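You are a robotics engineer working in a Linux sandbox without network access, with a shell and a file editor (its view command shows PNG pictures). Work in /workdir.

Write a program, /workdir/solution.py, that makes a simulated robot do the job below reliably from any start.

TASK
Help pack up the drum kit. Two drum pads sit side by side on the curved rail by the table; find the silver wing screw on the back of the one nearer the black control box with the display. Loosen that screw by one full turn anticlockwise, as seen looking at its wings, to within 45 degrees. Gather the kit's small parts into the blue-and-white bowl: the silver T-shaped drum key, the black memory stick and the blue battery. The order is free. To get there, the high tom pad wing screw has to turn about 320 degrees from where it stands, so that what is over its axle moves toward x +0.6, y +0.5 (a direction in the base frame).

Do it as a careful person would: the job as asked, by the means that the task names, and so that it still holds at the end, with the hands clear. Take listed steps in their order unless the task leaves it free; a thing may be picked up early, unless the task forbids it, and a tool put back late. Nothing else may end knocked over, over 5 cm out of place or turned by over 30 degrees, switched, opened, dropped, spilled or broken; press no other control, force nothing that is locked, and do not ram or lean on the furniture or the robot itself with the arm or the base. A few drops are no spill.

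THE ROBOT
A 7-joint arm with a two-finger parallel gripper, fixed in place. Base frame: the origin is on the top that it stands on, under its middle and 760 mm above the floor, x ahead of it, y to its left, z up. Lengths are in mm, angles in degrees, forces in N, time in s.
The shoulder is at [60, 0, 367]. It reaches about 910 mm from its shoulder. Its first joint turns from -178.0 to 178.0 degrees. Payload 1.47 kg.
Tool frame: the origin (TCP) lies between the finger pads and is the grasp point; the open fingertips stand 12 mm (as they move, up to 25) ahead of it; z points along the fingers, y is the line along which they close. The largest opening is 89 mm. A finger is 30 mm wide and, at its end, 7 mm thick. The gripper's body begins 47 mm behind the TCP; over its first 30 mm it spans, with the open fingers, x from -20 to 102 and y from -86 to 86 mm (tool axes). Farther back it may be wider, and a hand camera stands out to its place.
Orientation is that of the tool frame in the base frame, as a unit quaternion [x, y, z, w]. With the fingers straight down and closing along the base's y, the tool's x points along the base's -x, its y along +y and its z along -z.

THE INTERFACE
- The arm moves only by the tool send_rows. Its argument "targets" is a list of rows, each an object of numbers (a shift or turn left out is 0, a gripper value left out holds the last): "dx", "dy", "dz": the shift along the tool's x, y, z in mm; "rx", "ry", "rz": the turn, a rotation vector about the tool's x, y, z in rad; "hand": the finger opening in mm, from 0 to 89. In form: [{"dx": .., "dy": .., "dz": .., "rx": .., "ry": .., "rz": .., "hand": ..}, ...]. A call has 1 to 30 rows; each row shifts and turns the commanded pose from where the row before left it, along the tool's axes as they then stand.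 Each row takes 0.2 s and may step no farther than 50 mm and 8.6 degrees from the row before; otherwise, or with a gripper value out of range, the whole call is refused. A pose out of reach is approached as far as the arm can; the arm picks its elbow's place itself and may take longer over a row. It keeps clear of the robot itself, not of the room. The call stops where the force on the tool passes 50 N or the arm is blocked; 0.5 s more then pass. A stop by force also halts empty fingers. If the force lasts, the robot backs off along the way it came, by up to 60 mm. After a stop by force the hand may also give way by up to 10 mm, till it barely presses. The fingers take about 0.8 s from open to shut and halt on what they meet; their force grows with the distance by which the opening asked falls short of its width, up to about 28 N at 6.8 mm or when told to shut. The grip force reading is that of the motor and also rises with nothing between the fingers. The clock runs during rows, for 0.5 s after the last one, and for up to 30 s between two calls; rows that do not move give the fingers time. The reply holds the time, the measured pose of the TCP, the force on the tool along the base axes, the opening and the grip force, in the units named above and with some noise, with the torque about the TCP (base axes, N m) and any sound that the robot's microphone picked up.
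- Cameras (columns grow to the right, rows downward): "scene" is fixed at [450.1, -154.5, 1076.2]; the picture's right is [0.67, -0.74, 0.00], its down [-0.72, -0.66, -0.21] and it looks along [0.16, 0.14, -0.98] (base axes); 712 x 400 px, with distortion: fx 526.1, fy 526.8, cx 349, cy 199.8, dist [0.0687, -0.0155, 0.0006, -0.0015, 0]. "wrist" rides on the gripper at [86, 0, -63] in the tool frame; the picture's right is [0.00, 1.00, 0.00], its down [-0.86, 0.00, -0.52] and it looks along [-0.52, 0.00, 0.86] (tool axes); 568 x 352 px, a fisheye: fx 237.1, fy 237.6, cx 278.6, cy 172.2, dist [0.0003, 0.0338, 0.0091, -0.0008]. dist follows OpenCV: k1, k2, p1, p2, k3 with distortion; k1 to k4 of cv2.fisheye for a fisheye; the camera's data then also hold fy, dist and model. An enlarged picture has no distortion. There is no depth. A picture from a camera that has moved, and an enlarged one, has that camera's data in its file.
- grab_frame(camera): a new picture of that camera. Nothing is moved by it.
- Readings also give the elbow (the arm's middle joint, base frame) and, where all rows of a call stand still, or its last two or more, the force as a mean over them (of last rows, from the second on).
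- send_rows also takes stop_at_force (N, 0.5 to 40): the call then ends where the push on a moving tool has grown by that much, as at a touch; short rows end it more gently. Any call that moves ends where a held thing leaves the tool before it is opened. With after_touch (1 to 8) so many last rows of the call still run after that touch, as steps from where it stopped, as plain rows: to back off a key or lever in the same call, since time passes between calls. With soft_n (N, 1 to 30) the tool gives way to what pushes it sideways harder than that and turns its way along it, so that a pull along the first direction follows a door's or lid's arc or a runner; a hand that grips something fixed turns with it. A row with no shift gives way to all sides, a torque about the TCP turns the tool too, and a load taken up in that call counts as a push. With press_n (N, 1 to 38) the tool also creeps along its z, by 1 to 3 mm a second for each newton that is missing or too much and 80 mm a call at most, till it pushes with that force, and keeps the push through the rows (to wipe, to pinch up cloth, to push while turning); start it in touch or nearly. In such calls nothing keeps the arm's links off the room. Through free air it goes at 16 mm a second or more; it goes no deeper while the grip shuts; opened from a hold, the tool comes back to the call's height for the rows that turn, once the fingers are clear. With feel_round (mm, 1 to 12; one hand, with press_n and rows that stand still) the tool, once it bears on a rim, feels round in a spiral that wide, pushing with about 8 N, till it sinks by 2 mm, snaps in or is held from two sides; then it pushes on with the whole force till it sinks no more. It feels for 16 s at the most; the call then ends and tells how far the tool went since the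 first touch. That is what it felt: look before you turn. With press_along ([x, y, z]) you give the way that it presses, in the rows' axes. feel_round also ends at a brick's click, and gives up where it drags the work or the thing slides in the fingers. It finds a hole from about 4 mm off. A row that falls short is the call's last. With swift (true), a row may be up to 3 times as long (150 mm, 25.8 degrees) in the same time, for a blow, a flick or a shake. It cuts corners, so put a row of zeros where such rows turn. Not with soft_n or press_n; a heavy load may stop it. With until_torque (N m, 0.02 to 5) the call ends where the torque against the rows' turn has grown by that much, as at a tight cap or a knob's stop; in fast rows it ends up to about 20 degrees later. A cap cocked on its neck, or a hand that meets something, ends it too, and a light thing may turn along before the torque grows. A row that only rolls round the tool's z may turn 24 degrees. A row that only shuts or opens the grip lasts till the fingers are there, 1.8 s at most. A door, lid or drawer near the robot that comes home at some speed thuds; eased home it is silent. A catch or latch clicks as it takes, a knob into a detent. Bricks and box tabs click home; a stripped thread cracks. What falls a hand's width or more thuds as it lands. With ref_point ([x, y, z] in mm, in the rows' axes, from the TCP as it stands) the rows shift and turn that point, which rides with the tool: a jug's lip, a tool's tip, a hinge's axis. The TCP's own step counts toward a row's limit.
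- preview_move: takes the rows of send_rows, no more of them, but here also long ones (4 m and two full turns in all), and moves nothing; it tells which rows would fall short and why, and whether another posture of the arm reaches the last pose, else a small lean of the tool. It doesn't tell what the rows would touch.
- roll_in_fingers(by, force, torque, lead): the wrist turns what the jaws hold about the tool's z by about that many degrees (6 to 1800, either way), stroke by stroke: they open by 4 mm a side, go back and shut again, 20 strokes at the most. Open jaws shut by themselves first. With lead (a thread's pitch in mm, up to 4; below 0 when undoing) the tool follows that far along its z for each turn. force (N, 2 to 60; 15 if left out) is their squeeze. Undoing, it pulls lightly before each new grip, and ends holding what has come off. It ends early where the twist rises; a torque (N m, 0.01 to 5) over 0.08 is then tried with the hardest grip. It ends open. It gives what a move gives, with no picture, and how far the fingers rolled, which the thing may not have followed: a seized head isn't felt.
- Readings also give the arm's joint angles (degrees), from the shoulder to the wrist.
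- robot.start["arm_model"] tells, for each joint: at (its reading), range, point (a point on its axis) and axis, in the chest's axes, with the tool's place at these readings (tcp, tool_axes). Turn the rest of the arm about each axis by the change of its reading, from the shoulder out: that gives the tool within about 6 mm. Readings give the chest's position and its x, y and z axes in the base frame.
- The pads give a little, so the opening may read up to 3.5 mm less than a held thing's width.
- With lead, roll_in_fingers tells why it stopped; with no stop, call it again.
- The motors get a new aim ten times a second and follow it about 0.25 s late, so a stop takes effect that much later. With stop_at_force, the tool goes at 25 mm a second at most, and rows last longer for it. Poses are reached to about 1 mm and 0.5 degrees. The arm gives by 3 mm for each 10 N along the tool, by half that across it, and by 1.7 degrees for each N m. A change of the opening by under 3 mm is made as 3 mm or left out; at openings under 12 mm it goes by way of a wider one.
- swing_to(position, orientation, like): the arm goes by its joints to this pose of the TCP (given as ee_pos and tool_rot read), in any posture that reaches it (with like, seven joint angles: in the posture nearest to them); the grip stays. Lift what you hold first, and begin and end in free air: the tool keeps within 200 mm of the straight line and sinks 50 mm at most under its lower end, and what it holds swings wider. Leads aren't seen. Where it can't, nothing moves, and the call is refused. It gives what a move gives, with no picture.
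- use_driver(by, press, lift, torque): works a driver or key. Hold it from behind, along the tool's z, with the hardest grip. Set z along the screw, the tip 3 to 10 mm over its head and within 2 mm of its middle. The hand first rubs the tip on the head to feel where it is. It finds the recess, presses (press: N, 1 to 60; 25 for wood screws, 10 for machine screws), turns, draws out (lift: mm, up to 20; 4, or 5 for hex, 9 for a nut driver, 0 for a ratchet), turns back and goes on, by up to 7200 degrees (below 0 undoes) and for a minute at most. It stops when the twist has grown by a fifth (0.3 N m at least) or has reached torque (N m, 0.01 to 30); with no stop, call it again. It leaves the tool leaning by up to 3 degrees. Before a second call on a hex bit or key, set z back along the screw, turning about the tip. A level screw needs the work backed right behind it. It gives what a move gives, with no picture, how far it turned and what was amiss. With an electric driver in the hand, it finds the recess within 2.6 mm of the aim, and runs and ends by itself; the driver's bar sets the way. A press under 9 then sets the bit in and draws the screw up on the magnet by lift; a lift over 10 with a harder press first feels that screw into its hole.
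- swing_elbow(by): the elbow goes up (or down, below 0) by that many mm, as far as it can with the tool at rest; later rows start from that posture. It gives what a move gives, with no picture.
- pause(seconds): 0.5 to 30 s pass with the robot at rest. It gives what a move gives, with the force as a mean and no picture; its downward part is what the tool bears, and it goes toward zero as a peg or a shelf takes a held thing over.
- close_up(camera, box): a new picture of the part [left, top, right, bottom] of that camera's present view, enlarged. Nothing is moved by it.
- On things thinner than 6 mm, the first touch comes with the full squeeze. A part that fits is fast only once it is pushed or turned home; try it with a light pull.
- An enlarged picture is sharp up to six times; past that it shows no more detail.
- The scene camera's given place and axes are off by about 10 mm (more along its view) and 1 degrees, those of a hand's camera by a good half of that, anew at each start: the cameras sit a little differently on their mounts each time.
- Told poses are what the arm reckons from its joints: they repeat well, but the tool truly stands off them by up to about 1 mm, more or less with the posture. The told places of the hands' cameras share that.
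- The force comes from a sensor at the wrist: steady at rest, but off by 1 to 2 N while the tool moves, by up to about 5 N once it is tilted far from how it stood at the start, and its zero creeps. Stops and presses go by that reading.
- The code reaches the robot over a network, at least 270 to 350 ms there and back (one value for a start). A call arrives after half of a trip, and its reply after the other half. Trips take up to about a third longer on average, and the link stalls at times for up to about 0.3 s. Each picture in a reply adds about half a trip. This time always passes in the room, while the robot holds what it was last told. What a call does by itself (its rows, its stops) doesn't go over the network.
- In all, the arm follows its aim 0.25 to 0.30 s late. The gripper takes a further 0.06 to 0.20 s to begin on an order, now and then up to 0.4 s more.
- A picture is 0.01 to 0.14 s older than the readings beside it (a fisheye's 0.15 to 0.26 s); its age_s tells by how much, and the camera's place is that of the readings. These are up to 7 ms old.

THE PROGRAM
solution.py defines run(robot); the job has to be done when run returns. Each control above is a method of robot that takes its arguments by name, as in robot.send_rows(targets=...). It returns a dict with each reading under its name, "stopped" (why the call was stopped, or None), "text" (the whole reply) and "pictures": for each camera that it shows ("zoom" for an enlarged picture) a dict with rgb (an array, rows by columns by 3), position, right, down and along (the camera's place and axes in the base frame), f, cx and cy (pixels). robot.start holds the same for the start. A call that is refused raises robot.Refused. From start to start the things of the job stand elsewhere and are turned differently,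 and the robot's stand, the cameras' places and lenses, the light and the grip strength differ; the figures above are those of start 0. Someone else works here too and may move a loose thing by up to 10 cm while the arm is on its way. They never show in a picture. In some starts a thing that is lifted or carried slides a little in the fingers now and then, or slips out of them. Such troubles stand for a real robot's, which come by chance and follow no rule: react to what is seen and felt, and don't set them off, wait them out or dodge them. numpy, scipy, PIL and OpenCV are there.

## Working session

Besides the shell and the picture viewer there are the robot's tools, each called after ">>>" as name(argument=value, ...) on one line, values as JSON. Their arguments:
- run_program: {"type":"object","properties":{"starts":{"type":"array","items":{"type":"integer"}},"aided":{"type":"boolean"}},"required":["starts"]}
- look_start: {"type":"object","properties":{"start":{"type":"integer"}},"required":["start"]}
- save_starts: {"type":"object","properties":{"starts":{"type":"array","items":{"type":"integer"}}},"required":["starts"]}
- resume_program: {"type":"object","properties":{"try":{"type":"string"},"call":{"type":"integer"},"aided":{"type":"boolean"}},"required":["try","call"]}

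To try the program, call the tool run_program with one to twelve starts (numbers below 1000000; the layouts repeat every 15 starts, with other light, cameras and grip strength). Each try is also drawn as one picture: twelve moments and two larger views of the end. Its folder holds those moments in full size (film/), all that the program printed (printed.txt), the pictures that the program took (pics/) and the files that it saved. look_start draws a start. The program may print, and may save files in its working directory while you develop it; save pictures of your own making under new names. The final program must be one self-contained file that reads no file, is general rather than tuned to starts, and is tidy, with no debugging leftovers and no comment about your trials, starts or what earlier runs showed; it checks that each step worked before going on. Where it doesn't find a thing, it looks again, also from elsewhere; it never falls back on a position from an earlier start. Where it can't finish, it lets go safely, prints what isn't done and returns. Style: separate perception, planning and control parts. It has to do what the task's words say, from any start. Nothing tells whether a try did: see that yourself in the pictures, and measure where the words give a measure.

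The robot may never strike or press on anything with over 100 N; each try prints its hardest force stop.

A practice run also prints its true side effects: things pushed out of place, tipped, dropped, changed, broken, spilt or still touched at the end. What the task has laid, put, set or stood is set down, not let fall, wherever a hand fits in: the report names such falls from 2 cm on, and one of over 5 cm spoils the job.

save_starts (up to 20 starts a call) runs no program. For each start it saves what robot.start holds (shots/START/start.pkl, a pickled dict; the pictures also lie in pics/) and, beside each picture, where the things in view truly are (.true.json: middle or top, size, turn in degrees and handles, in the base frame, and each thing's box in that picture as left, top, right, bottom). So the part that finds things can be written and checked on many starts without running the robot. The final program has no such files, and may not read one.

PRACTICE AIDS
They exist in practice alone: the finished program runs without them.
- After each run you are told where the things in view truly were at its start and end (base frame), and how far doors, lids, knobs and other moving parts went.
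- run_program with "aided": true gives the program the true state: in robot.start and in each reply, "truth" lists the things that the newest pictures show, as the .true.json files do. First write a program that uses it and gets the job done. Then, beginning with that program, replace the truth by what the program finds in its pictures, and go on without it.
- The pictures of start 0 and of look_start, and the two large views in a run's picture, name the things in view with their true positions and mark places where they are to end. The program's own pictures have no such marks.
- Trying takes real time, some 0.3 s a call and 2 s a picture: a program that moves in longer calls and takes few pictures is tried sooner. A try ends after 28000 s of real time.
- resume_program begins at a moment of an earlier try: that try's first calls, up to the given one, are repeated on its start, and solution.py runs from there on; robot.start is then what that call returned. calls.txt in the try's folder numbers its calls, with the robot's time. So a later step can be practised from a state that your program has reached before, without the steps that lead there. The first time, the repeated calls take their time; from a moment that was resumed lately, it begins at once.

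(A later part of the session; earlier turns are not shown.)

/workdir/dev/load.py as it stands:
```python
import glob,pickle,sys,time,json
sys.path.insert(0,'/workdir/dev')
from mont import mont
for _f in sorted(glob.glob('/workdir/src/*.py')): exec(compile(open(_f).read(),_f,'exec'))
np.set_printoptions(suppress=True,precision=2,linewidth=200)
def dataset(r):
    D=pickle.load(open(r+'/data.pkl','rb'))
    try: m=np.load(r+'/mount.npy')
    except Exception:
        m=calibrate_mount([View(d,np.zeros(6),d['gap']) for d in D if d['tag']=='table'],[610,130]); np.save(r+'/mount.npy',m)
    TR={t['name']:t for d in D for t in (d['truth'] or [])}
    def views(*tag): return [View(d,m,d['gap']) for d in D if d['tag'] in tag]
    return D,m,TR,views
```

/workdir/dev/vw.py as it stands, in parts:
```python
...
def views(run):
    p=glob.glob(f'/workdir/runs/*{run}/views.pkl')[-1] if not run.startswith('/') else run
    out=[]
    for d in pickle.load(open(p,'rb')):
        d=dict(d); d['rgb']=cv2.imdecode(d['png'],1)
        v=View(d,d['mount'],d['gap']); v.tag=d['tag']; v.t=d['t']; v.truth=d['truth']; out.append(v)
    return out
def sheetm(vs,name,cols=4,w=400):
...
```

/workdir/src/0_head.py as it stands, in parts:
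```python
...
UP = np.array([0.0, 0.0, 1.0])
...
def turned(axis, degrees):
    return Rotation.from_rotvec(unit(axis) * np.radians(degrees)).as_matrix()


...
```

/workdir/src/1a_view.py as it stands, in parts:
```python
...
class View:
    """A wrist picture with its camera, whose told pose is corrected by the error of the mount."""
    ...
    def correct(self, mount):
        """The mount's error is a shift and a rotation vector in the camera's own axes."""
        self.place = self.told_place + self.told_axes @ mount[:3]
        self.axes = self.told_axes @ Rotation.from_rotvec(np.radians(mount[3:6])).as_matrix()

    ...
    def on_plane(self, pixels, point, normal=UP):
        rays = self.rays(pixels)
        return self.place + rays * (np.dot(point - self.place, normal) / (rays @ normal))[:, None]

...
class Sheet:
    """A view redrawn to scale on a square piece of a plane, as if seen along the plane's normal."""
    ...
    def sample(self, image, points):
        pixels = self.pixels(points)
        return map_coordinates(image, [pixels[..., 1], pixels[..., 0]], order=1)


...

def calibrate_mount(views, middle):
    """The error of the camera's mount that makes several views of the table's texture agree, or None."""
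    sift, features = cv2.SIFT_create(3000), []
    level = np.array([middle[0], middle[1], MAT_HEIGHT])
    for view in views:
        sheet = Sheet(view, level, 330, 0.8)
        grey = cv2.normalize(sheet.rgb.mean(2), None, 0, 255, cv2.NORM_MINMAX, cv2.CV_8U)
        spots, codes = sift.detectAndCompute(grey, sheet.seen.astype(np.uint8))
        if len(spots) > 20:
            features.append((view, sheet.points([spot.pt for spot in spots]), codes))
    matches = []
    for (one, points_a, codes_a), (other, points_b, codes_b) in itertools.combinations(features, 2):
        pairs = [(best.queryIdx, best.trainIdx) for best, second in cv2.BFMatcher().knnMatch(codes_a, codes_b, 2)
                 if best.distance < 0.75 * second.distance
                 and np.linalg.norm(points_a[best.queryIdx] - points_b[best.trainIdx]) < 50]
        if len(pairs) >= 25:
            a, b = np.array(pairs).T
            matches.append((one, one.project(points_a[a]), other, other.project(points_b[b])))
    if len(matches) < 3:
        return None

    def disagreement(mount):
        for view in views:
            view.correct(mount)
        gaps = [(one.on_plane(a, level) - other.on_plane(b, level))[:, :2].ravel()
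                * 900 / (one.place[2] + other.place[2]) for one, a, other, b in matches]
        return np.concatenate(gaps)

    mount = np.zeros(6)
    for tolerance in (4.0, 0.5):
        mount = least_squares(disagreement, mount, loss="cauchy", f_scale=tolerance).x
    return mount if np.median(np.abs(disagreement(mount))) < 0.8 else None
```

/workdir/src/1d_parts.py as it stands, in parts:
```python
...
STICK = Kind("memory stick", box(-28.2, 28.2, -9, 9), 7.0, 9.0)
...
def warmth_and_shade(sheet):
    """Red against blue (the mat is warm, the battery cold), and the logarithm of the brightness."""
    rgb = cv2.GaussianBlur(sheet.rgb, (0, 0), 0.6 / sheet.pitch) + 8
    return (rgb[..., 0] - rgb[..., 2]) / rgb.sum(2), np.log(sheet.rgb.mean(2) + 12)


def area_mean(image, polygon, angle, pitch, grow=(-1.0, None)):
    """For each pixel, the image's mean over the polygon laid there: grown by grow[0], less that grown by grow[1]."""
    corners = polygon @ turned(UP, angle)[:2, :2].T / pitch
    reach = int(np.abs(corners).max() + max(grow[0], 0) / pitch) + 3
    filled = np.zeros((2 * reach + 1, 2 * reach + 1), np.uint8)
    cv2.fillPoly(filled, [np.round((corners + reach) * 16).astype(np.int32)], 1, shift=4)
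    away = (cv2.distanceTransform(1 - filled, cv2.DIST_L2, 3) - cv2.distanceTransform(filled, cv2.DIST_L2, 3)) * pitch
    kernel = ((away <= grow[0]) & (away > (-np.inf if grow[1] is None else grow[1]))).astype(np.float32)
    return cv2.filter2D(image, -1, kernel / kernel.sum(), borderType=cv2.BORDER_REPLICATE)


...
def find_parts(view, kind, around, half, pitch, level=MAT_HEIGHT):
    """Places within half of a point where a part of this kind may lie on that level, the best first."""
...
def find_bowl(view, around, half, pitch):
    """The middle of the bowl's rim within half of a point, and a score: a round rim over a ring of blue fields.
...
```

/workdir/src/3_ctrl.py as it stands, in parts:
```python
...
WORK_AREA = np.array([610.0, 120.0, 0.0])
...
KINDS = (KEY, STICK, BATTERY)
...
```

View /workdir/runs/007_start1010/film.png

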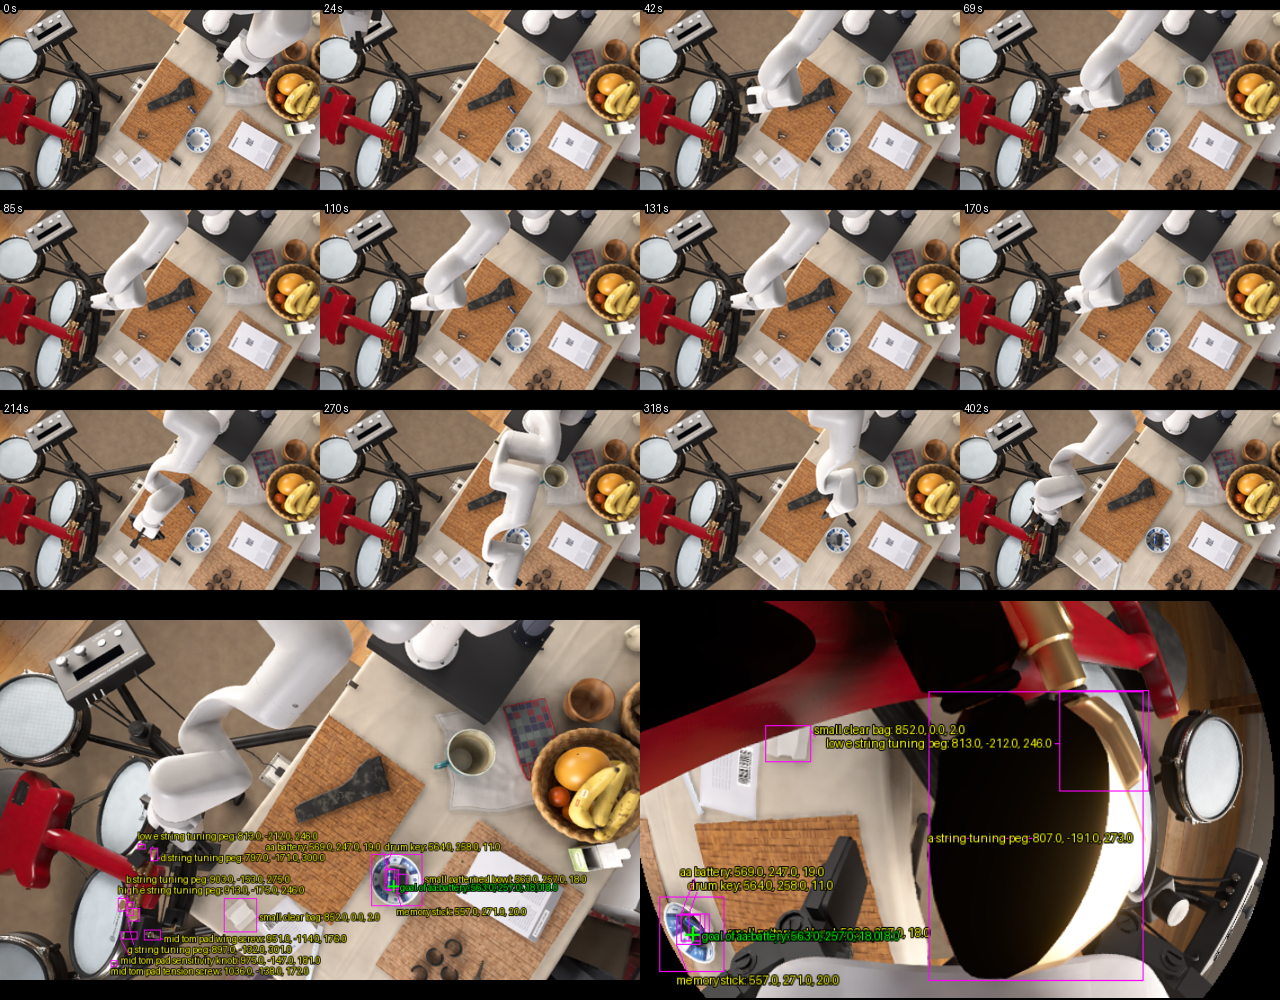

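```bash
cd /workdir && grep -H "SOUND\|LOST\|TROUBLE\|STOPPED\|REFUSED" runs/007*/log.txt | cut -c1-150; for r in 1006 1007 1008 1009; do echo == $r; grep -v "   leg\|   end\|stroke\|rough\|hover\|gripped\|in bowl" runs/007_start$r/log.txt | sed 's/stopped in row.*//' | cut -c1-150 | tail -n +3; done; sed -n 150,160p runs/007_start1010/calls.txt | cut -c1-200
```

```text
runs/007_start1009/log.txt: 278.3 SOUND heard: pop
runs/007_start1009/log.txt: 291.7 SOUND heard: snap
runs/007_start1010/log.txt: 281.7 SOUND heard: pop
runs/007_start1010/log.txt: 295.7 SOUND heard: snap
runs/007_start1010/log.txt: 393.9 STOPPED swing_to the force on the tool passed its limit at 50 N (the readings are from after the stop); the commande
runs/007_start1010/log.txt: 397.8 TROUBLE memory stick a swing fell short (the force on the tool passed its limit at 50 N (the readings are from after
runs/007_start1010/log.txt: 400.3 STOPPED swing_to the force on the tool passed its limit at 50 N (the readings are from after the stop); the commande
runs/007_start1012/log.txt: 386.0 STOPPED swing_to the force on the tool passed its limit at 50 N (the readings are from after the stop); the commande
runs/007_start1012/log.txt: 389.7 TROUBLE memory stick a swing fell short (the force on the tool passed its limit at 50 N (the readings are from after
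== 1006
 187.1 bowl [565.  257.5  36. ] 0.69
 187.1 hints drum key [(([499., 136.]), 0.65), (([ 408., -133.]), 0.38), (([699., 215.]), 0.33)]
 187.1 hints memory stick [(([711., 228.]), 0.68), (([ 703., -131.]), 0.41), (([ 442., -160.]), 0.37)]
 187.1 hints battery [(([526.,  66.]), 0.71)]
 203.3 spot drum key [(([498.3, 135.6]), 42, 0.61), (([473.5, 113.8]), 221, 0.22), (([584.6, 182.3]), 275, 0.22)]
 203.3 grasp Hold(spot=(9, 0), closing=90, width=10, cost=0.0) 26 [504.98 141.66  25.  ] [ 0.  0. -1.] [0.74 0.67 0.  ]
 217.3 level 2.90 True [-0.2  0.6  0.8] [8.8, 35.5, 7.3, 126.6, -12.1, 18.4, -15.8]
 231.7 spot drum key [(([555.5, 118.4]), 69, 0.59), (([543.5,  87.5]), 249, 0.25), (([584.8, 182.3]), 274, 0.22)]
 236.8 spot drum key [(([555.5, 118.5]), 70, 0.61), (([543.2,  87.7]), 248, 0.25), (([482.6,  31.1]), 239, 0.19)]
 236.8 grasp Hold(spot=(14, 0), closing=90, width=10, cost=0.8) 26 [560.34 131.65  25.  ] [ 0.  0. -1.] [0.34 0.94 0.  ]
 251.7 level 2.80 True [0.  0.1 0.9] [1.0, 41.6, 12.8, 114.9, -20.0, 25.5, -41.1]
 260.7 over bowl [1. 1. 0.] 0.58 10.60
 264.4 set down at 12.70 [ 0.4  0.5 -0.1] 10.60 
 282.0 spot memory stick [(([711.6, 232. ]), 90, 0.54)]
 282.0 grasp Hold(spot=(0, 0), closing=90, width=18, cost=0.0) 34 [711.63 232.05  24.73] [ 0.  0. -1.] [0. 1. 0.]
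 296.5 level 0.07 True [-0.2  0.   0.9] [12.5, 72.3, 13.6, 54.3, -15.9, 55.2, -64.0]
 306.1 over bowl [-1.  0.  0.] 0.56 18.20
 309.6 set down at 15.34 [-0.2  0.2  0. ] 18.20 
 326.7 spot battery [(([526.2,  63.4]), -3, 0.69), (([500.5,  65. ]), -5, 0.13)]
 326.7 grasp Hold(spot=(0, 0), closing=90, width=14.4, cost=0.0) 30.40 [526.24  63.38  24.85] [ 0.  0. -1.] [ 1.   -0.05  0.  ]
 339.5 level 2.85 True [-0.6  0.   1.2] [11.8, 35.7, -3.4, 125.9, 5.5, 18.7, 6.9]
 348.9 over bowl [-1. -2.  0.] 0.59 14.50
 352.0 set down at 23.30 [-0.3 -0.1  0.6] 14.50 
 381.0 bowl [565.  257.5  36. ] 0.70
 381.0 hints drum key []
 381.0 hints memory stick []
 381.0 hints battery []
 396.1 fmax 4.04 cpu 41.15
== 1007
 205.7 bowl [488.75 247.5   36.  ] 0.73
 205.7 hints drum key [(([695., 111.]), 0.58), (([ 402., -134.]), 0.37), (([ 567., -148.]), 0.34), (([720., 222.]), 0.3)]
 205.7 hints memory stick [(([708., 226.]), 0.68), (([ 697., -132.]), 0.51), (([ 434., -156.]), 0.42)]
 205.7 hints battery [(([620.,  50.]), 0.7)]
 221.7 spot drum key [(([695.1, 111.5]), 142, 0.62), (([696.4, 215.5]), 91, 0.28), (([720.8, 215.9]), 90, 0.27)]
 221.7 grasp Hold(spot=(9, 0), closing=90, width=10, cost=0.0) 26 [688.   117.03  25.  ] [ 0.  0. -1.] [ 0.79 -0.62  0.  ]
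 236.3 level 2.60 True [-0.2  0.3  0.3] [18.0, 58.7, -9.9, 79.7, 12.5, 42.7, 41.6]
 246.5 over bowl [-1. -1.  0.] 0.64 10.40
 250.4 set down at 11.38 [ 0.1 -0.1 -0.4] 10.40 
 269.3 spot memory stick [(([708.8, 230.7]), 88, 0.51)]
 269.3 grasp Hold(spot=(0, 0), closing=90, width=18, cost=0.0) 34 [708.83 230.74  24.73] [ 0.  0. -1.] [0.03 1.   0.  ]
 284.3 level 0.07 True [0.  0.2 0.6] [12.2, 70.7, 13.4, 57.5, -16.0, 53.2, -61.9]
 294.3 over bowl [2. 1. 0.] 0.54 17.90
 297.9 set down at 15.88 [-0.2  0.1  0.1] 17.90 
 316.3 spot battery [(([619.5,  47.8]), 154, 0.7), (([600. ,  56.9]), 156, 0.26)]
 316.3 grasp Hold(spot=(0, 0), closing=90, width=14.4, cost=0.0) 30.40 [619.51  47.83  24.85] [ 0.  0. -1.] [ 0.9  -0.44  0.  ]
 330.4 level 2.65 True [-0.2  0.2  0.7] [11.9, 46.5, -7.2, 103.5, 10.4, 30.8, 23.6]
 340.5 over bowl [0. 0. 0.] 0.64 14.30
 343.8 set down at 22.11 [-0.4  0.3  0.1] 14.30 
 373.4 bowl [487.5  248.75  36.  ] 0.74
 373.4 hints drum key []
 373.4 hints memory stick [(([ 699., -132.]), 0.5), (([ 434., -157.]), 0.45)]
 373.4 hints battery []
 389.9 spot memory stick [(([ 739.4, -253.7]), 110, 0.53), (([ 771. , -230.7]), 37, 0.39), (([ 704.6, -265.8]), 100, 0.21)]
 394.8 spot memory stick [(([ 747.6, -254.8]), 28, 0.4), (([ 776., -240.]), 28, 0.37), (([ 811.2, -173.2]), 30, 0.36)]
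 400.5 spot memory stick [(([ 832.3, -163.6]), 30, 0.46), (([ 808.7, -177.2]), 30, 0.43), (([ 859.4, -289.9]), 9, 0.37)]
 406.6 spot memory stick [(([ 403.1, -180.4]), 134, 0.41), (([ 403.1, -180.5]), 134, 0.37), (([ 449.8, -226.6]), 135, 0.33)]
 411.2 spot memory stick [(([ 389.3, -190.9]), 134, 0.36), (([ 410.8, -212.4]), 136, 0.35), (([ 473.8, -268.4]), 134, 0.27)]
 417.7 spot memory stick [(([ 385.8, -191.2]), 132, 0.4), (([ 377.8, -182.1]), 132, 0.36), (([ 411.2, -215.9]), 136, 0.35)]
 422.8 fmax 14.11 cpu 45.43
== 1008
 193.3 bowl [575.   198.75  36.  ] 0.74
 193.3 hints drum key [(([720.,  85.]), 0.59), (([ 442., -183.]), 0.31), (([440.,  40.]), 0.31)]
 193.3 hints memory stick [(([757., 179.]), 0.73), (([ 475., -197.]), 0.4), (([ 510., -231.]), 0.31)]
 193.3 hints battery [(([518.,  91.]), 0.71)]
 209.9 spot drum key [(([719.9,  85.8]), 84, 0.62), (([743.1, 186.1]), 180, 0.27), (([776.3, 185.8]), 0, 0.26)]
 209.9 grasp Hold(spot=(9, 0), closing=90, width=10, cost=0.0) 26 [720.87  94.78  25.  ] [ 0.  0. -1.] [0.11 0.99 0.  ]
 225.2 level 2.60 True [-0.2  0.2  0.4] [-1.9, 65.7, 15.9, 67.2, -19.2, 49.7, -66.0]
 234.8 over bowl [-1. -1.  0.] 0.64 10.30
 238.7 set down at 10.18 [ 0.   0.1 -0.4] 10.30 
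 257.4 spot memory stick [(([760.1, 180. ]), 89, 0.56)]
 257.4 grasp Hold(spot=(0, 0), closing=90, width=18, cost=0.0) 34 [758.6  180.05  26.35] [ 0.07 -0.   -1.  ] [0.01 1.   0.  ]
 272.4 level -0.35 True [0.1 0.2 0.3] [9.1, 78.0, 13.4, 43.9, -17.0, 55.8, -68.2]
 283.2 over bowl [-1.  0.  0.] 0.58 18.40
 286.9 set down at 15.08 [-0.1  0.   0.2] 18.40 
 305.1 spot battery [(([518.6,  87.1]), 143, 0.73)]
 305.1 grasp Hold(spot=(0, 0), closing=90, width=14.4, cost=0.0) 30.40 [518.61  87.06  24.85] [ 0.  0. -1.] [ 0.79 -0.61  0.  ]
 320.1 level 2.55 True [-0.3  0.1  0.4] [27.2, 36.6, -13.7, 125.8, 23.6, 19.9, 31.0]
 329.6 over bowl [-1.  1.  0.] 0.63 14.50
 333.3 set down at 14.81 [-0.5  0.   0.5] 14.50 
 362.4 bowl [573.75 198.75  36.  ] 0.75
 362.4 hints drum key []
 362.4 hints memory stick []
 362.4 hints battery []
 377.2 fmax 2.79 cpu 36.75
== 1009
 196.6 bowl [612.5  256.25  36.  ] 0.71
 196.6 hints drum key [(([769., 154.]), 0.58), (([ 443., -135.]), 0.38), (([439.,  91.]), 0.32), (([770., 224.]), 0.31), (([ 551., -153.]), 0.31)]
 196.6 hints memory stick [(([757., 232.]), 0.7), (([ 472., -155.]), 0.31)]
 196.6 hints battery [(([673.,  72.]), 0.71)]
 213.4 spot drum key [(([768.6, 153.6]), 104, 0.66), (([770.9, 218. ]), 90, 0.26), (([746.6, 217.6]), 92, 0.26)]
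 213.4 grasp Hold(spot=(9, 0), closing=90, width=10, cost=0.0) 26 [765.03 162.01  26.33] [ 0.07  0.02 -1.  ] [ 0.23 -0.97  0.  ]
 229.0 level 2.77 True [ 0.  -0.6  0.8] [19.8, 78.5, -16.8, 43.2, 19.4, 56.5, 83.0]
 239.6 over bowl [1. 1. 0.] 0.67 10.40
 243.3 set down at 11.63 [ 0.1 -0.2 -0.5] 10.40 
 261.8 spot memory stick [(([759.3, 231. ]), 90, 0.56)]
 261.8 grasp Hold(spot=(0, 0), closing=90, width=18, cost=0.0) 34 [756.33 230.96  27.83] [ 0.14 -0.   -0.99] [0. 1. 0.]
 277.0 level -0.03 True [0.1 0.1 0.7] [13.4, 77.3, 12.5, 45.9, -18.5, 50.9, -63.9]
 278.3 SOUND heard: pop
 286.9 over bowl [0. 1. 0.] 0.64 18.30
 290.5 set down at 16.84 [0.1 0.  0. ] 18.30 
 291.7 SOUND heard: snap
 308.3 spot battery [(([672.6,  74. ]), 35, 0.7), (([690.2,  86.5]), 36, 0.26)]
 308.3 grasp Hold(spot=(0, 0), closing=90, width=14.4, cost=0.0) 30.40 [672.64  74.02  24.85] [ 0.  0. -1.] [0.82 0.58 0.  ]
 321.5 level 3.05 True [-0.1  0.1  0.6] [1.4, 54.4, 6.5, 87.6, -8.2, 38.4, -23.6]
 336.2 spot battery [(([651.4, 139.5]), 155, 0.72), (([670.2, 130.2]), 153, 0.25)]
 341.1 spot battery [(([653.1, 138.8]), 154, 0.73), (([672. , 129.6]), 154, 0.23)]
 341.1 grasp Hold(spot=(9, 0), closing=90, width=14.4, cost=0.9) 30.40 [644.95 142.71  24.85] [ 0.  0. -1.] [ 0.9  -0.43  0.  ]
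 354.3 level 3.15 True [ 0.2 -0.5  0.3] [20.4, 52.3, -7.8, 92.0, 10.8, 36.4, 32.5]
 363.7 over bowl [0. 1. 0.] 0.65 14.40
 366.9 set down at 23.34 [-0.1 -0.4 -0.4] 14.40 
 398.1 bowl [612.5  256.25  36.  ] 0.71
 398.1 hints drum key []
 398.1 hints memory stick []
 398.1 hints battery []
 413.2 fmax 7.13 cpu 39.54
150 274.3 s send_rows
151 275.7 s pause
152 277.5 s send_rows
153 280.4 s send_rows
154 281.7 s send_rows
155 283.5 s send_rows
156 284.9 s pause
157 286.4 s send_rows
158 289.1 s send_rows
159 290.6 s pause
160 290.9 s close_up
```

```bash
cd /workdir && cat > dev/t10.py <<'EOF'
from vw import *
out=[]
for r in ('1010','1007','1009'):
    vs=[v for v in views('007_start'+r) if v.tag=='survey_table']
    for v in vs[-3:][::2]:
        s=Sheet(v,[610,100,3],400,2.0); w,sh=warmth_and_shade(s)
        im=s.rgb*s.seen[...,None]
        out.append(im[::-1,::-1].transpose(1,0,2))
        if r=='1010' and len(out)==2:
            for name,p in dict(cloth=(400,-60),cloth2=(650,250),mat=(650,0),floor=(560,-230),floor2=(480,-200),mat2=(600,400)).items():
                print(name,s.sample(w,np.array([[*p,3.]])),s.sample(sh,np.array([[*p,3.]])))
sheetm(out,'m',3,500)
EOF
python3 dev/t10.py
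```

```text
cloth [0.24] [5.02]
cloth2 [0.05] [5.42]
mat [0.26] [5.08]
floor [0.11] [4.95]
floor2 [0.05] [4.08]
mat2 [0.02] [5.51]
```

View /workdir/v/m.png

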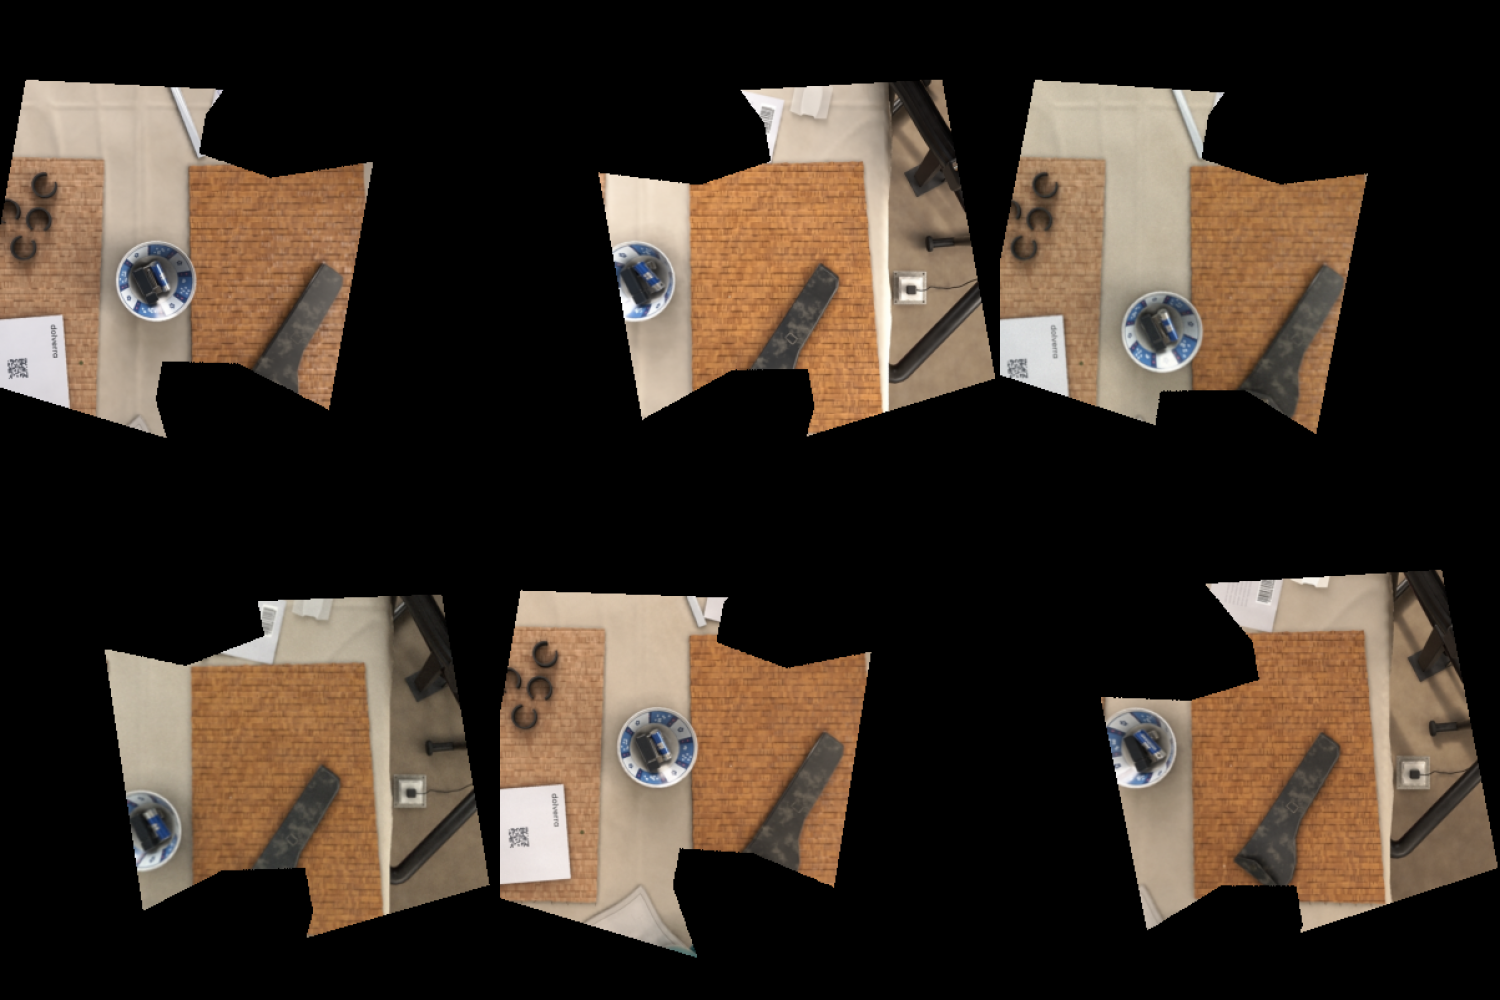

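```bash
cd /workdir && cat > dev/t11.py <<'EOF'
from vw import *
sets=[]
for p in sorted(glob.glob('runs/*/views.pkl')):
    sets.append((p,[v for v in views('/workdir/'+p) if v.tag=='survey_table'][-3:]))
for r in sorted(glob.glob('runs/005*')):
    D,m,TR,vw=dataset(r); sets.append((r,vw('table')))
for p,vs in sets:
    s=Sheet(vs[-1],[610,100,3],400,4.0); w,sh=warmth_and_shade(s)
    def at(x0,x1,y0,y1):
        g=np.array([[x,y,3.] for x in np.linspace(x0,x1,12) for y in np.linspace(y0,y1,12)]); ok=s.sample(s.seen*1.0,g)>0.9
        return np.round([np.median(s.sample(w,g)[ok]),np.median(s.sample(sh,g)[ok])],2) if ok.any() else None
    print(p[5:20],'mat',at(620,720,-30,90),'cloth',at(810,850,-70,-30),'floor',at(560,680,-260,-180),'w90',np.percentile(w[s.seen],90).round(2))
EOF
python3 dev/t11.py 2>&1 | tail -20; python3 dev/vw.py 007_start1009 255 292
```

```text
006_start0/view mat [0.25 4.75] cloth [0.03 5.12] floor [0.08 4.62] w90 0.26
007_start1006/v mat [0.25 4.97] cloth [0.05 5.36] floor [0.1 4.8] w90 0.26
007_start1007/v mat [0.26 4.82] cloth [0.06 5.2 ] floor [0.11 4.63] w90 0.27
007_start1008/v mat [0.26 4.9 ] cloth [0.06 5.3 ] floor [0.11 4.82] w90 0.27
007_start1009/v mat [0.28 4.8 ] cloth [0.08 5.21] floor [0.13 4.78] w90 0.28
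007_start1010/v mat [0.26 4.98] cloth [0.06 5.29] floor [0.12 4.91] w90 0.27
007_start1012/v mat [0.23 5.03] cloth [0.02 5.41] floor [0.08 4.91] w90 0.23
005_start100 mat [0.23 4.89] cloth None floor None w90 0.25
005_start101 mat [0.22 4.98] cloth None floor None w90 0.23
005_start102 mat [0.24 4.96] cloth None floor None w90 0.27
005_start103 mat [0.22 4.89] cloth None floor None w90 0.22
[(257, 'lies_in_bowl', (568, 568)), (262, 'spot', (568, 568)), (269, 'still_there', (568, 568)), (287, 'lay_in_bowl', (568, 568))]
```

View /workdir/v/m.png

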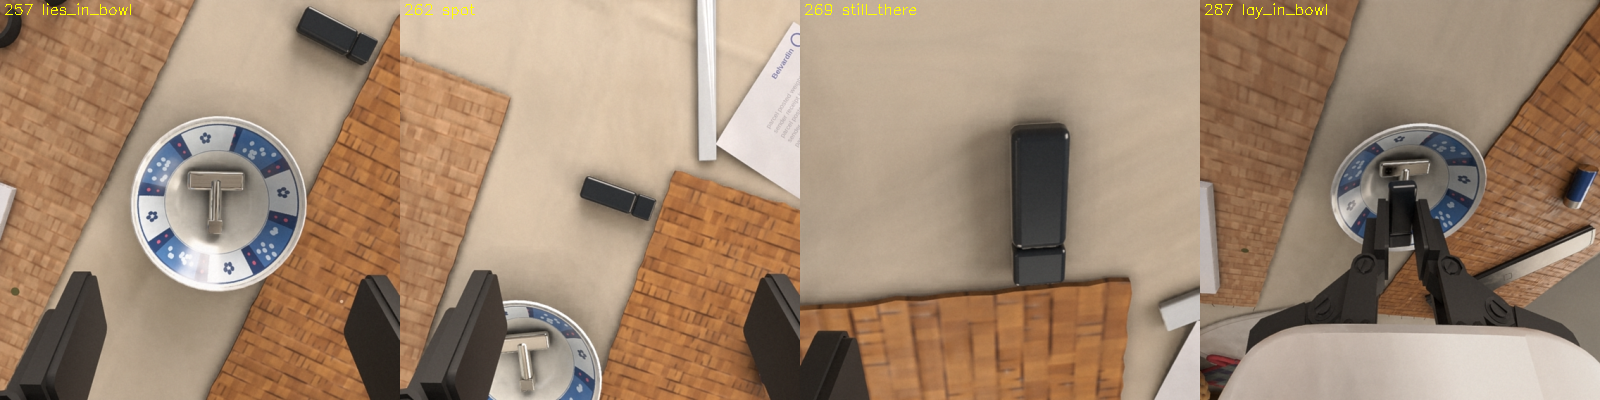

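```bash
cd /workdir && cat > dev/t12.py <<'EOF'
from vw import *
for i in range(20):
    st=pickle.load(open(f'shots/{i}/start.pkl','rb')); w=st['pictures']['wrist']
    R=Rotation.from_quat(st['tool_rot']).as_matrix()
    print(i,(np.array(w['position'])-st['ee_pos'])@R,np.array(w['along'])@R,np.array(w['right'])@R,w['f'],w['cx'],w['cy'],w['rgb'].shape,w.get('model'),np.array(st['ee_pos']))
vs=views('007_start1009')
for v in vs[-12:]: print(v.tag,v.focal,v.middle,v.rgb.shape)
EOF
python3 dev/t12.py; cat runs/007_start1009/pics/*wrist*.json | head -c 900; ls runs/007_start1009/pics | head
```

```text
0 [ 86.1   -0.53 -62.9 ] [-0.52  0.    0.86] [0. 1. 0.] 237.1 278.6 172.2 (352, 568, 3) fisheye [ 342.5 -311.8  440.1]
1 [ 86.2   0.6 -62.8] [-0.52 -0.    0.86] [-0.  1.  0.] 237.1 278.6 172.2 (352, 568, 3) fisheye [ 411.5 -211.7  383.3]
2 [ 86.4   0.7 -62.8] [-0.52  0.    0.86] [0. 1. 0.] 237.1 278.6 172.2 (352, 568, 3) fisheye [377.4 104.5 420.1]
3 [ 85.43   0.5  -63.03] [-0.52  0.    0.86] [-0.  1. -0.] 237.1 278.6 172.2 (352, 568, 3) fisheye [391.5   9.5 393.6]
4 [ 86.3  -0.5 -63.1] [-0.52  0.    0.86] [0. 1. 0.] 237.1 278.6 172.2 (352, 568, 3) fisheye [ 401.3 -178.2  385.7]
5 [ 86.58  -0.25 -63.17] [-0.52 -0.    0.86] [0. 1. 0.] 237.1 278.6 172.2 (352, 568, 3) fisheye [ 358.  -166.   465.4]
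6 [ 86.4  -0.4 -63.4] [-0.52  0.    0.86] [ 0.  1. -0.] 237.1 278.6 172.2 (352, 568, 3) fisheye [ 407.5 -213.7  460.5]
7 [ 86.05   0.2  -63.24] [-0.52 -0.    0.85] [0. 1. 0.] 237.1 278.6 172.2 (352, 568, 3) fisheye [ 451.2 -103.8  424.1]
8 [ 86.57   0.17 -63.37] [-0.51  0.    0.86] [ 0.  1. -0.] 237.1 278.6 172.2 (352, 568, 3) fisheye [424.4 -73.  406.5]
9 [ 85.47  -0.07 -63.47] [-0.52 -0.    0.86] [0. 1. 0.] 237.1 278.6 172.2 (352, 568, 3) fisheye [391.1   0.1 426.3]
10 [ 86.3   0.6 -62.7] [-0.52 -0.    0.86] [-0.  1. -0.] 237.1 278.6 172.2 (352, 568, 3) fisheye [ 475.7 -113.3  390.6]
11 [ 86.4  -0.2 -63.4] [-0.52 -0.    0.86] [0. 1. 0.] 237.1 278.6 172.2 (352, 568, 3) fisheye [ 456.3 -146.3  393.1]
12 [ 86.   -0.5 -63.3] [-0.52 -0.    0.86] [-0.  1.  0.] 237.1 278.6 172.2 (352, 568, 3) fisheye [363.9 319.7 431.6]
13 [ 85.87   0.6  -62.97] [-0.52 -0.    0.86] [-0.  1.  0.] 237.1 278.6 172.2 (352, 568, 3) fisheye [391.1 292.2 392.3]
14 [ 86.27   0.37 -63.17] [-0.52 -0.    0.86] [-0.  1.  0.] 237.1 278.6 172.2 (352, 568, 3) fisheye [420.4 256.6 464.2]
15 [ 86.07  -0.32 -63.27] [-0.52 -0.    0.86] [-0.  1.  0.] 237.1 278.6 172.2 (352, 568, 3) fisheye [371.2   0.5 380.4]
16 [ 85.5    0.67 -63.3 ] [-0.52 -0.    0.86] [-0.  1.  0.] 237.1 278.6 172.2 (352, 568, 3) fisheye [359.  283.5 433.2]
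17 [ 85.8   0.5 -63.3] [-0.52 -0.    0.86] [0. 1. 0.] 237.1 278.6 172.2 (352, 568, 3) fisheye [ 404.5 -224.9  397.6]
18 [ 86.27  -0.23 -63.27] [-0.52 -0.    0.86] [-0.  1.  0.] 237.1 278.6 172.2 (352, 568, 3) fisheye [372.8 -53.6 435.7]
19 [ 86.4   -0.27 -63.3 ] [-0.52 -0.    0.86] [0. 1. 0.] 237.1 278.6 172.2 (352, 568, 3) fisheye [388.6  52.4 384.7]
lay_in_bowl [266.5 266.5] [265.2 244.1] (568, 568, 3)
lies_in_bowl [474. 474.] [282.8 284.4] (568, 568, 3)
spot [470. 470.] [285.5 284.4] (568, 568, 3)
still_there [806.7 806.7] [280.3 290.7] (568, 568, 3)
spot [469.3 469.3] [281.3 284.3] (568, 568, 3)
spot [472.4 472.4] [285.5 283. ] (568, 568, 3)
still_there [764. 764.] [284.2 331.6] (568, 568, 3)
lay_in_bowl [259.7 259.7] [307.5 251.7] (568, 568, 3)
lies_in_bowl [471.6 471.6] [284.2 284.4] (568, 568, 3)
survey_table [472.4 472.4] [285.5 285.9] (568, 568, 3)
survey_table [472.4 472.4] [285.5 283. ] (568, 568, 3)
survey_table [471. 471.] [284.1 285.9] (568, 568, 3)
{"position": [299.1, 255.7, 438.1], "right": [0.0025, 1.0, -0.0007], "down": [0.8561, -0.0018, 0.5168], "along": [0.5168, -0.0019, -0.8561], "f": 237.1, "cx": 278.6, "cy": 172.2, "fy": 237.6, "dist": [0.0003, 0.0338, 0.0091, -0.0008], "model": "fisheye", "age_s": 0.192}{"position": [639.8, -389.6, 609.5], "right": [-0.6673, -0.7448, -0.0009], "down": [-0.7448, 0.6673, -0.001], "along": [0.0014, 0.0, -1.0], "f": 237.1, "cx": 278.6, "cy": 172.2, "fy": 237.6, "dist": [0.0003, 0.0338, 0.0091, -0.0008], "model": "fisheye", "age_s": 0.201}{"position": [673.9, -478.9, 610.6], "right": [-0.7188, -0.6952, 0.0009], "down": [-0.6952, 0.7188, -0.0016], "along": [0.0004, -0.0018, -1.0], "f": 237.1, "cx": 278.6, "cy": 172.2, "fy": 237.6, "dist": [0.0003, 0.0338, 0.0091, -0.0008], "model": "fisheye", "age_s": 0.211}000_scene.json
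000_scene.png
000_wrist.json
000_wrist.png
005_zoom.json
005_zoom.png
009_zoom.json
009_zoom.png
012_zoom.json
012_zoom.png
```

```bash
cd /workdir && cat > dev/t12.py <<'EOF'
from vw import *
for p in sorted(glob.glob('runs/007*/views.pkl')):
    vs=views('/workdir/'+p)
    print(p[5:19],[(v.tag[:5],int(v.focal[0])) for v in vs if v.tag in('survey_table','spot','still_there','lay_in_bowl','measure')][:14])
    print(open(p[:-9]+'pics/000_wrist.json').read()[130:])
EOF
python3 dev/t12.py | cut -c1-260; cat runs/007_start1009/pics/005_zoom.json
```

```text
007_start1006/ [('surve', 474), ('surve', 471), ('surve', 474), ('measu', 1327), ('measu', 1325), ('measu', 1341), ('surve', 471), ('surve', 474), ('surve', 472), ('spot', 473), ('still', 814), ('spot', 474), ('spot', 474), ('still', 823)]
0.8549], "f": 237.1, "cx": 278.6, "cy": 172.2, "fy": 237.6, "dist": [0.0003, 0.0338, 0.0091, -0.0008], "model": "fisheye", "age_s": 0.228}
007_start1007/ [('surve', 472), ('surve', 472), ('surve', 472), ('surve', 472), ('surve', 471), ('surve', 471), ('measu', 1314), ('measu', 1327), ('measu', 1325), ('surve', 471), ('surve', 471), ('surve', 472), ('spot', 472), ('still', 769)]
, -0.8568], "f": 237.1, "cx": 278.6, "cy": 172.2, "fy": 237.6, "dist": [0.0003, 0.0338, 0.0091, -0.0008], "model": "fisheye", "age_s": 0.198}
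007_start1008/ [('surve', 471), ('surve', 473), ('surve', 472), ('measu', 1329), ('measu', 1325), ('measu', 1327), ('surve', 471), ('surve', 473), ('surve', 472), ('spot', 474), ('still', 814), ('lay_i', 264), ('spot', 471), ('still', 804)]
, -0.8561], "f": 237.1, "cx": 278.6, "cy": 172.2, "fy": 237.6, "dist": [0.0003, 0.0338, 0.0091, -0.0008], "model": "fisheye", "age_s": 0.187}
007_start1009/ [('surve', 472), ('surve', 471), ('surve', 472), ('measu', 1325), ('measu', 1325), ('measu', 1327), ('surve', 473), ('surve', 474), ('surve', 474), ('spot', 474), ('still', 766), ('lay_i', 261), ('spot', 472), ('still', 795)]
 -0.8561], "f": 237.1, "cx": 278.6, "cy": 172.2, "fy": 237.6, "dist": [0.0003, 0.0338, 0.0091, -0.0008], "model": "fisheye", "age_s": 0.192}
007_start1010/ [('surve', 472), ('surve', 472), ('surve', 472), ('measu', 1325), ('measu', 1325), ('measu', 1329), ('surve', 472), ('surve', 472), ('surve', 471), ('spot', 474), ('still', 758), ('lay_i', 260), ('spot', 472), ('still', 794)]
-0.8559], "f": 237.1, "cx": 278.6, "cy": 172.2, "fy": 237.6, "dist": [0.0003, 0.0338, 0.0091, -0.0008], "model": "fisheye", "age_s": 0.202}
007_start1012/ [('surve', 472), ('surve', 471), ('surve', 474), ('measu', 1329), ('measu', 1325), ('measu', 1311), ('surve', 474), ('surve', 472), ('surve', 472), ('spot', 474), ('still', 821), ('lay_i', 261), ('spot', 472), ('still', 800)]
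-0.8557], "f": 237.1, "cx": 278.6, "cy": 172.2, "fy": 237.6, "dist": [0.0003, 0.0338, 0.0091, -0.0008], "model": "fisheye", "age_s": 0.17}
{"position": [616.5, 352.5, 439.9], "right": [0.9845, -0.175, -0.0014], "down": [-0.1709, -0.9625, 0.2106], "along": [-0.0383, -0.2071, -0.9775], "f": 472.4, "cx": 282.8, "cy": 283.0, "age_s": 0.188}
```

```bash
cd /workdir && cat > dev/t13.py <<'EOF'
from vw import *
# warmth of mat in saved starts
ws=[]
for i in range(20):
    st=pickle.load(open(f'shots/{i}/start.pkl','rb')); v=View(st['pictures']['wrist'],np.zeros(6))
    rgb=v.rgb.astype(float)+8; w=(rgb[...,0]-rgb[...,2])/rgb.sum(2)
    g=np.array([[x,y] for x in range(200,400,4) for y in range(20,200,4)]); P=v.on_plane(g,np.zeros(3)); ok=(P[:,0]>600)&(P[:,0]<740)&(P[:,1]>20)&(P[:,1]<120)
    if ok.sum()>20: ws.append(np.median(w[g[ok,1],g[ok,0]]).round(2))
print(np.array(ws))
for p in sorted(glob.glob('runs/00[67]*/views.pkl')):
    vs=views('/workdir/'+p); row=[]
    for v in vs:
        if v.tag=='lies_in_bowl':
            b,_=find_bowl(v,v.on_plane([v.middle],np.zeros(3))[0],40,1.0)
            row.append([round(max([q.score for l in (7,17) for q in find_parts(v,k,b,20,0.6,l) if np.linalg.norm((q.centre-b)[:2])<32]+[0]),2) for k in KINDS])
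    print(p[5:19],np.array(row).tolist())
    for v in vs:
        if v.tag in('spot','still_there'):
            c=v.on_plane([v.middle],np.zeros(3))[0]
            f=find_parts(v,STICK,c,30,0.7)
            if f and f[0].score>0.48 and c[1]>150:
                q=f[0]; s=Sheet(v,q.centre+[0,0,9],32,0.4,turned(UP,q.angle)); _,sh=warmth_and_shade(s)
                prof=sh[s.mid_pixel-15:s.mid_pixel+16].mean(0); d=np.abs(np.gradient(cv2.GaussianBlur(prof[None],(0,0),0.7)[0]))
                x=(np.arange(len(d))-s.mid_pixel)*0.4
                print('    ',v.tag,round(q.angle),[d[np.abs(x-e)<4.5].sum().round(2) for e in (-13.5,13.5)], x[np.abs(x)<22][d[np.abs(x)<22].argmax()].round(1))
EOF
python3 dev/t13.py 2>&1 | sed 's/np.float32//g'
```

```text
[0.23 0.22 0.19 0.22 0.23 0.18 0.19 0.2  0.15 0.2  0.22 0.22 0.2  0.19 0.21 0.21]
006_start0/vie [[0.51, 0.13, 0.0], [0.29, 0.33, 0.0]]
     spot 89 [(2.38), (0.03)] -12.4
     still_there 90 [(1.23), (0.07)] -12.0
007_start1006/ [[0.37, 0.0, 0.0], [0.26, 0.38, 0.0], [0.34, 0.3, 0.56]]
     spot 89 [(2.04), (0.06)] -12.8
     still_there 90 [(2.68), (0.05)] -12.0
007_start1007/ [[0.36, 0.0, 0.0], [0.22, 0.34, 0.0], [0.29, 0.24, 0.56]]
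     spot 88 [(1.77), (0.09)] -13.2
     still_there 90 [(2.6), (0.07)] -12.4
007_start1008/ [[0.45, 0.14, 0.0], [0.25, 0.35, 0.0], [0.33, 0.25, 0.61]]
     spot 89 [(2.55), (0.06)] -12.8
     still_there 90 [(2.58), (0.03)] -12.0
007_start1009/ [[0.41, 0.0, 0.0], [0.26, 0.35, 0.0], [0.28, 0.29, 0.47]]
     spot 89 [(1.73), (0.04)] -12.8
     still_there 90 [(1.7), (0.08)] -12.4
007_start1010/ [[0.46, 0.11, 0.11], [0.32, 0.34, 0.0], [0.32, 0.29, 0.54]]
     spot 89 [(2.85), (0.02)] -12.8
     still_there 90 [(2.79), (0.02)] -12.0
007_start1012/ [[0.38, 0.0, 0.0], [0.24, 0.33, 0.0], [0.3, 0.2, 0.61]]
     spot 90 [(2.32), (0.02)] -12.4
     still_there 90 [(2.66), (0.04)] -12.0
```

```bash
cd /workdir && cat > dev/t14.py <<'EOF'
from vw import *
import inspect
src=open('src/1a_view.py').read()
a=src.index('def calibrate_mount')
exec(src[a:].replace("    if len(matches) < 3:","    print('matches',[len(m[1]) for m in matches],[len(f[1]) for f in features])\n    if len(matches) < 3:").replace("    return mount if","    print(np.median(np.abs(disagreement(mount))),mount)\n    return mount if"))
for p in sorted(glob.glob('runs/00[67]*/views.pkl')):
    vs=[v for v in views('/workdir/'+p) if v.tag=='survey_table']
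    print(p)
    for i in range(0,min(len(vs),9),3):
        for v in vs[i:i+3]: v.correct(np.zeros(6))
        calibrate_mount(vs[i:i+3],WORK_AREA)
EOF
python3 dev/t14.py 2>&1 | paste -sd' ' | sed 's/runs/\nruns/g; s/matches/\n   /g'
```

```text
runs/006_start0/views.pkl 
    [450, 205, 627] [1986, 1885, 2094] 0.08707284350012459 [-0.67 -4.66 13.92  0.1  -0.06  0.24] 
    [450, 191, 694] [1929, 2003, 1960] 0.08594658647157985 [-0.66 -4.42 14.75  0.1  -0.07  0.25] 
runs/007_start1006/views.pkl 
    [141, 88, 315] [810, 863, 1024] 0.1491103357933648 [ 1.96 -4.45  7.86  0.02 -0.08  0.23] 
    [137, 84, 284] [774, 941, 765] 0.1412184148321145 [ 1.29 -4.69  7.73  0.01 -0.04  0.03] 
    [161, 104, 355] [796, 1069, 860] 0.14128148545676478 [ 1.11 -4.52  7.52  0.03 -0.01  0.14] 
runs/007_start1007/views.pkl 
    [42, 109] [443, 464, 441] 
    [80, 41, 100] [716, 483, 381] 0.3259183360975185 [4.96 6.19 6.64 0.18 0.32 1.08] 
    [63, 102] [532, 547, 423] 
runs/007_start1008/views.pkl 
    [241, 104, 522] [1407, 1760, 1560] 0.10547212878681732 [ 3.38  1.78  3.19 -0.06  0.58  0.31] 
    [305, 146, 615] [1674, 1813, 1852] 0.11334393549218112 [ 3.51  0.96  1.36 -0.11  0.57  0.37] 
    [254, 129, 656] [1457, 1816, 1745] 0.1175457427971123 [ 4.56  1.12  1.45 -0.08  0.5   0.67] 
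runs/007_start1009/views.pkl 
    [193, 119, 348] [982, 1203, 1257] 0.1087156650734227 [ -9.45  -1.13 -10.69  -0.27  -0.4   -0.82] 
    [197, 134, 374] [1040, 1307, 1300] 0.10462557579651835 [ -9.08  -1.11 -10.21  -0.28  -0.38  -0.71] 
    [218, 142, 449] [1092, 1458, 1404] 0.10161095631643755 [ -9.54  -2.07 -13.73  -0.3   -0.39  -0.9 ] 
runs/007_start1010/views.pkl 
    [364, 209, 790] [1933, 1844, 2190] 0.08550287337072679 [-2.27  5.63 -8.45  0.11  0.2  -0.03] 
    [248, 122, 779] [1453, 1940, 2056] 0.08770836606018462 [-2.31  4.73 -8.92  0.04  0.21 -0.04] 
    [268, 163, 828] [1458, 1924, 2190] 0.08716208845272061 [-2.18  4.85 -9.26  0.07  0.19 -0.05] 
runs/007_start1012/views.pkl 
    [409, 296, 807] [1837, 1926, 2271] 0.09358894397071546 [ 0.64 -2.18  1.86  0.16  0.2   0.09] 
    [494, 336, 909] [2124, 2210, 2325] 0.10806058319918066 [ 0.52 -2.62  1.36  0.12  0.19  0.  ] 
    [450, 293, 742] [2120, 1963, 1849] 0.11093134141408609 [ 0.08 -2.24  2.67  0.11  0.21 -0.11]
```

```bash
cd /workdir && sed -i 's/cv2.SIFT_create(3000)/cv2.SIFT_create(3000, contrastThreshold=0.01)/' src/1a_view.py && python3 dev/t14.py 2>&1 | paste -sd' ' | sed 's/runs/\nruns/g; s/matches/\n   /g' | head -16; python3 dev/vw.py 007_start1007 0 60 survey_table,measure,locate
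```

```text
runs/006_start0/views.pkl 
    [600, 273, 832] [2514, 2456, 2662] 0.0900361613794168 [-0.67 -4.67 13.92  0.09 -0.06  0.24] 
    [602, 273, 893] [2529, 2507, 2620] 0.08726235367770664 [-0.63 -4.45 14.77  0.1  -0.07  0.25] 
runs/007_start1006/views.pkl 
    [561, 366, 1126] [2640, 2662, 2796] 0.17319352799675541 [ 2.01 -4.76  7.87 -0.02 -0.09  0.23] 
    [572, 387, 1115] [2680, 2672, 2795] 0.15922672615805478 [ 1.34 -4.91  7.65 -0.01 -0.04  0.04] 
    [591, 412, 1183] [2676, 2671, 2800] 0.17218613232381375 [ 1.32 -4.69  7.57  0.01 -0.03  0.15] 
runs/007_start1007/views.pkl 
    [352, 224, 687] [2671, 2686, 2790] 0.272043549435884 [5.38 4.75 5.43 0.06 0.24 0.92] 
    [515, 347, 735] [2704, 2786, 2712] 0.2663703775698596 [4.81 5.33 7.44 0.08 0.31 0.92] 
    [349, 247, 747] [2668, 2697, 2824] 0.2642031249011668 [6.11 4.7  6.36 0.04 0.19 0.98] 
runs/007_start1008/views.pkl 
    [509, 233, 921] [2697, 2625, 2759] 0.12163668179757678 [ 3.4   1.83  3.17 -0.05  0.57  0.3 ] 
    [538, 249, 962] [2686, 2648, 2777] 0.1187414963546857 [ 3.49  0.97  1.33 -0.11  0.57  0.37] 
    [512, 258, 1011] [2719, 2667, 2743] 0.1263882247821434 [ 4.55  1.27  1.42 -0.06  0.5   0.67] 
[(8, 'survey_table', (568, 568)), (12, 'survey_table', (568, 568)), (16, 'survey_table', (568, 568)), (24, 'survey_table', (568, 568)), (28, 'survey_table', (568, 568)), (33, 'survey_table', (568, 568)), (51, 'locate', (568, 568)), (55, 'measure', (568, 568))]
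```

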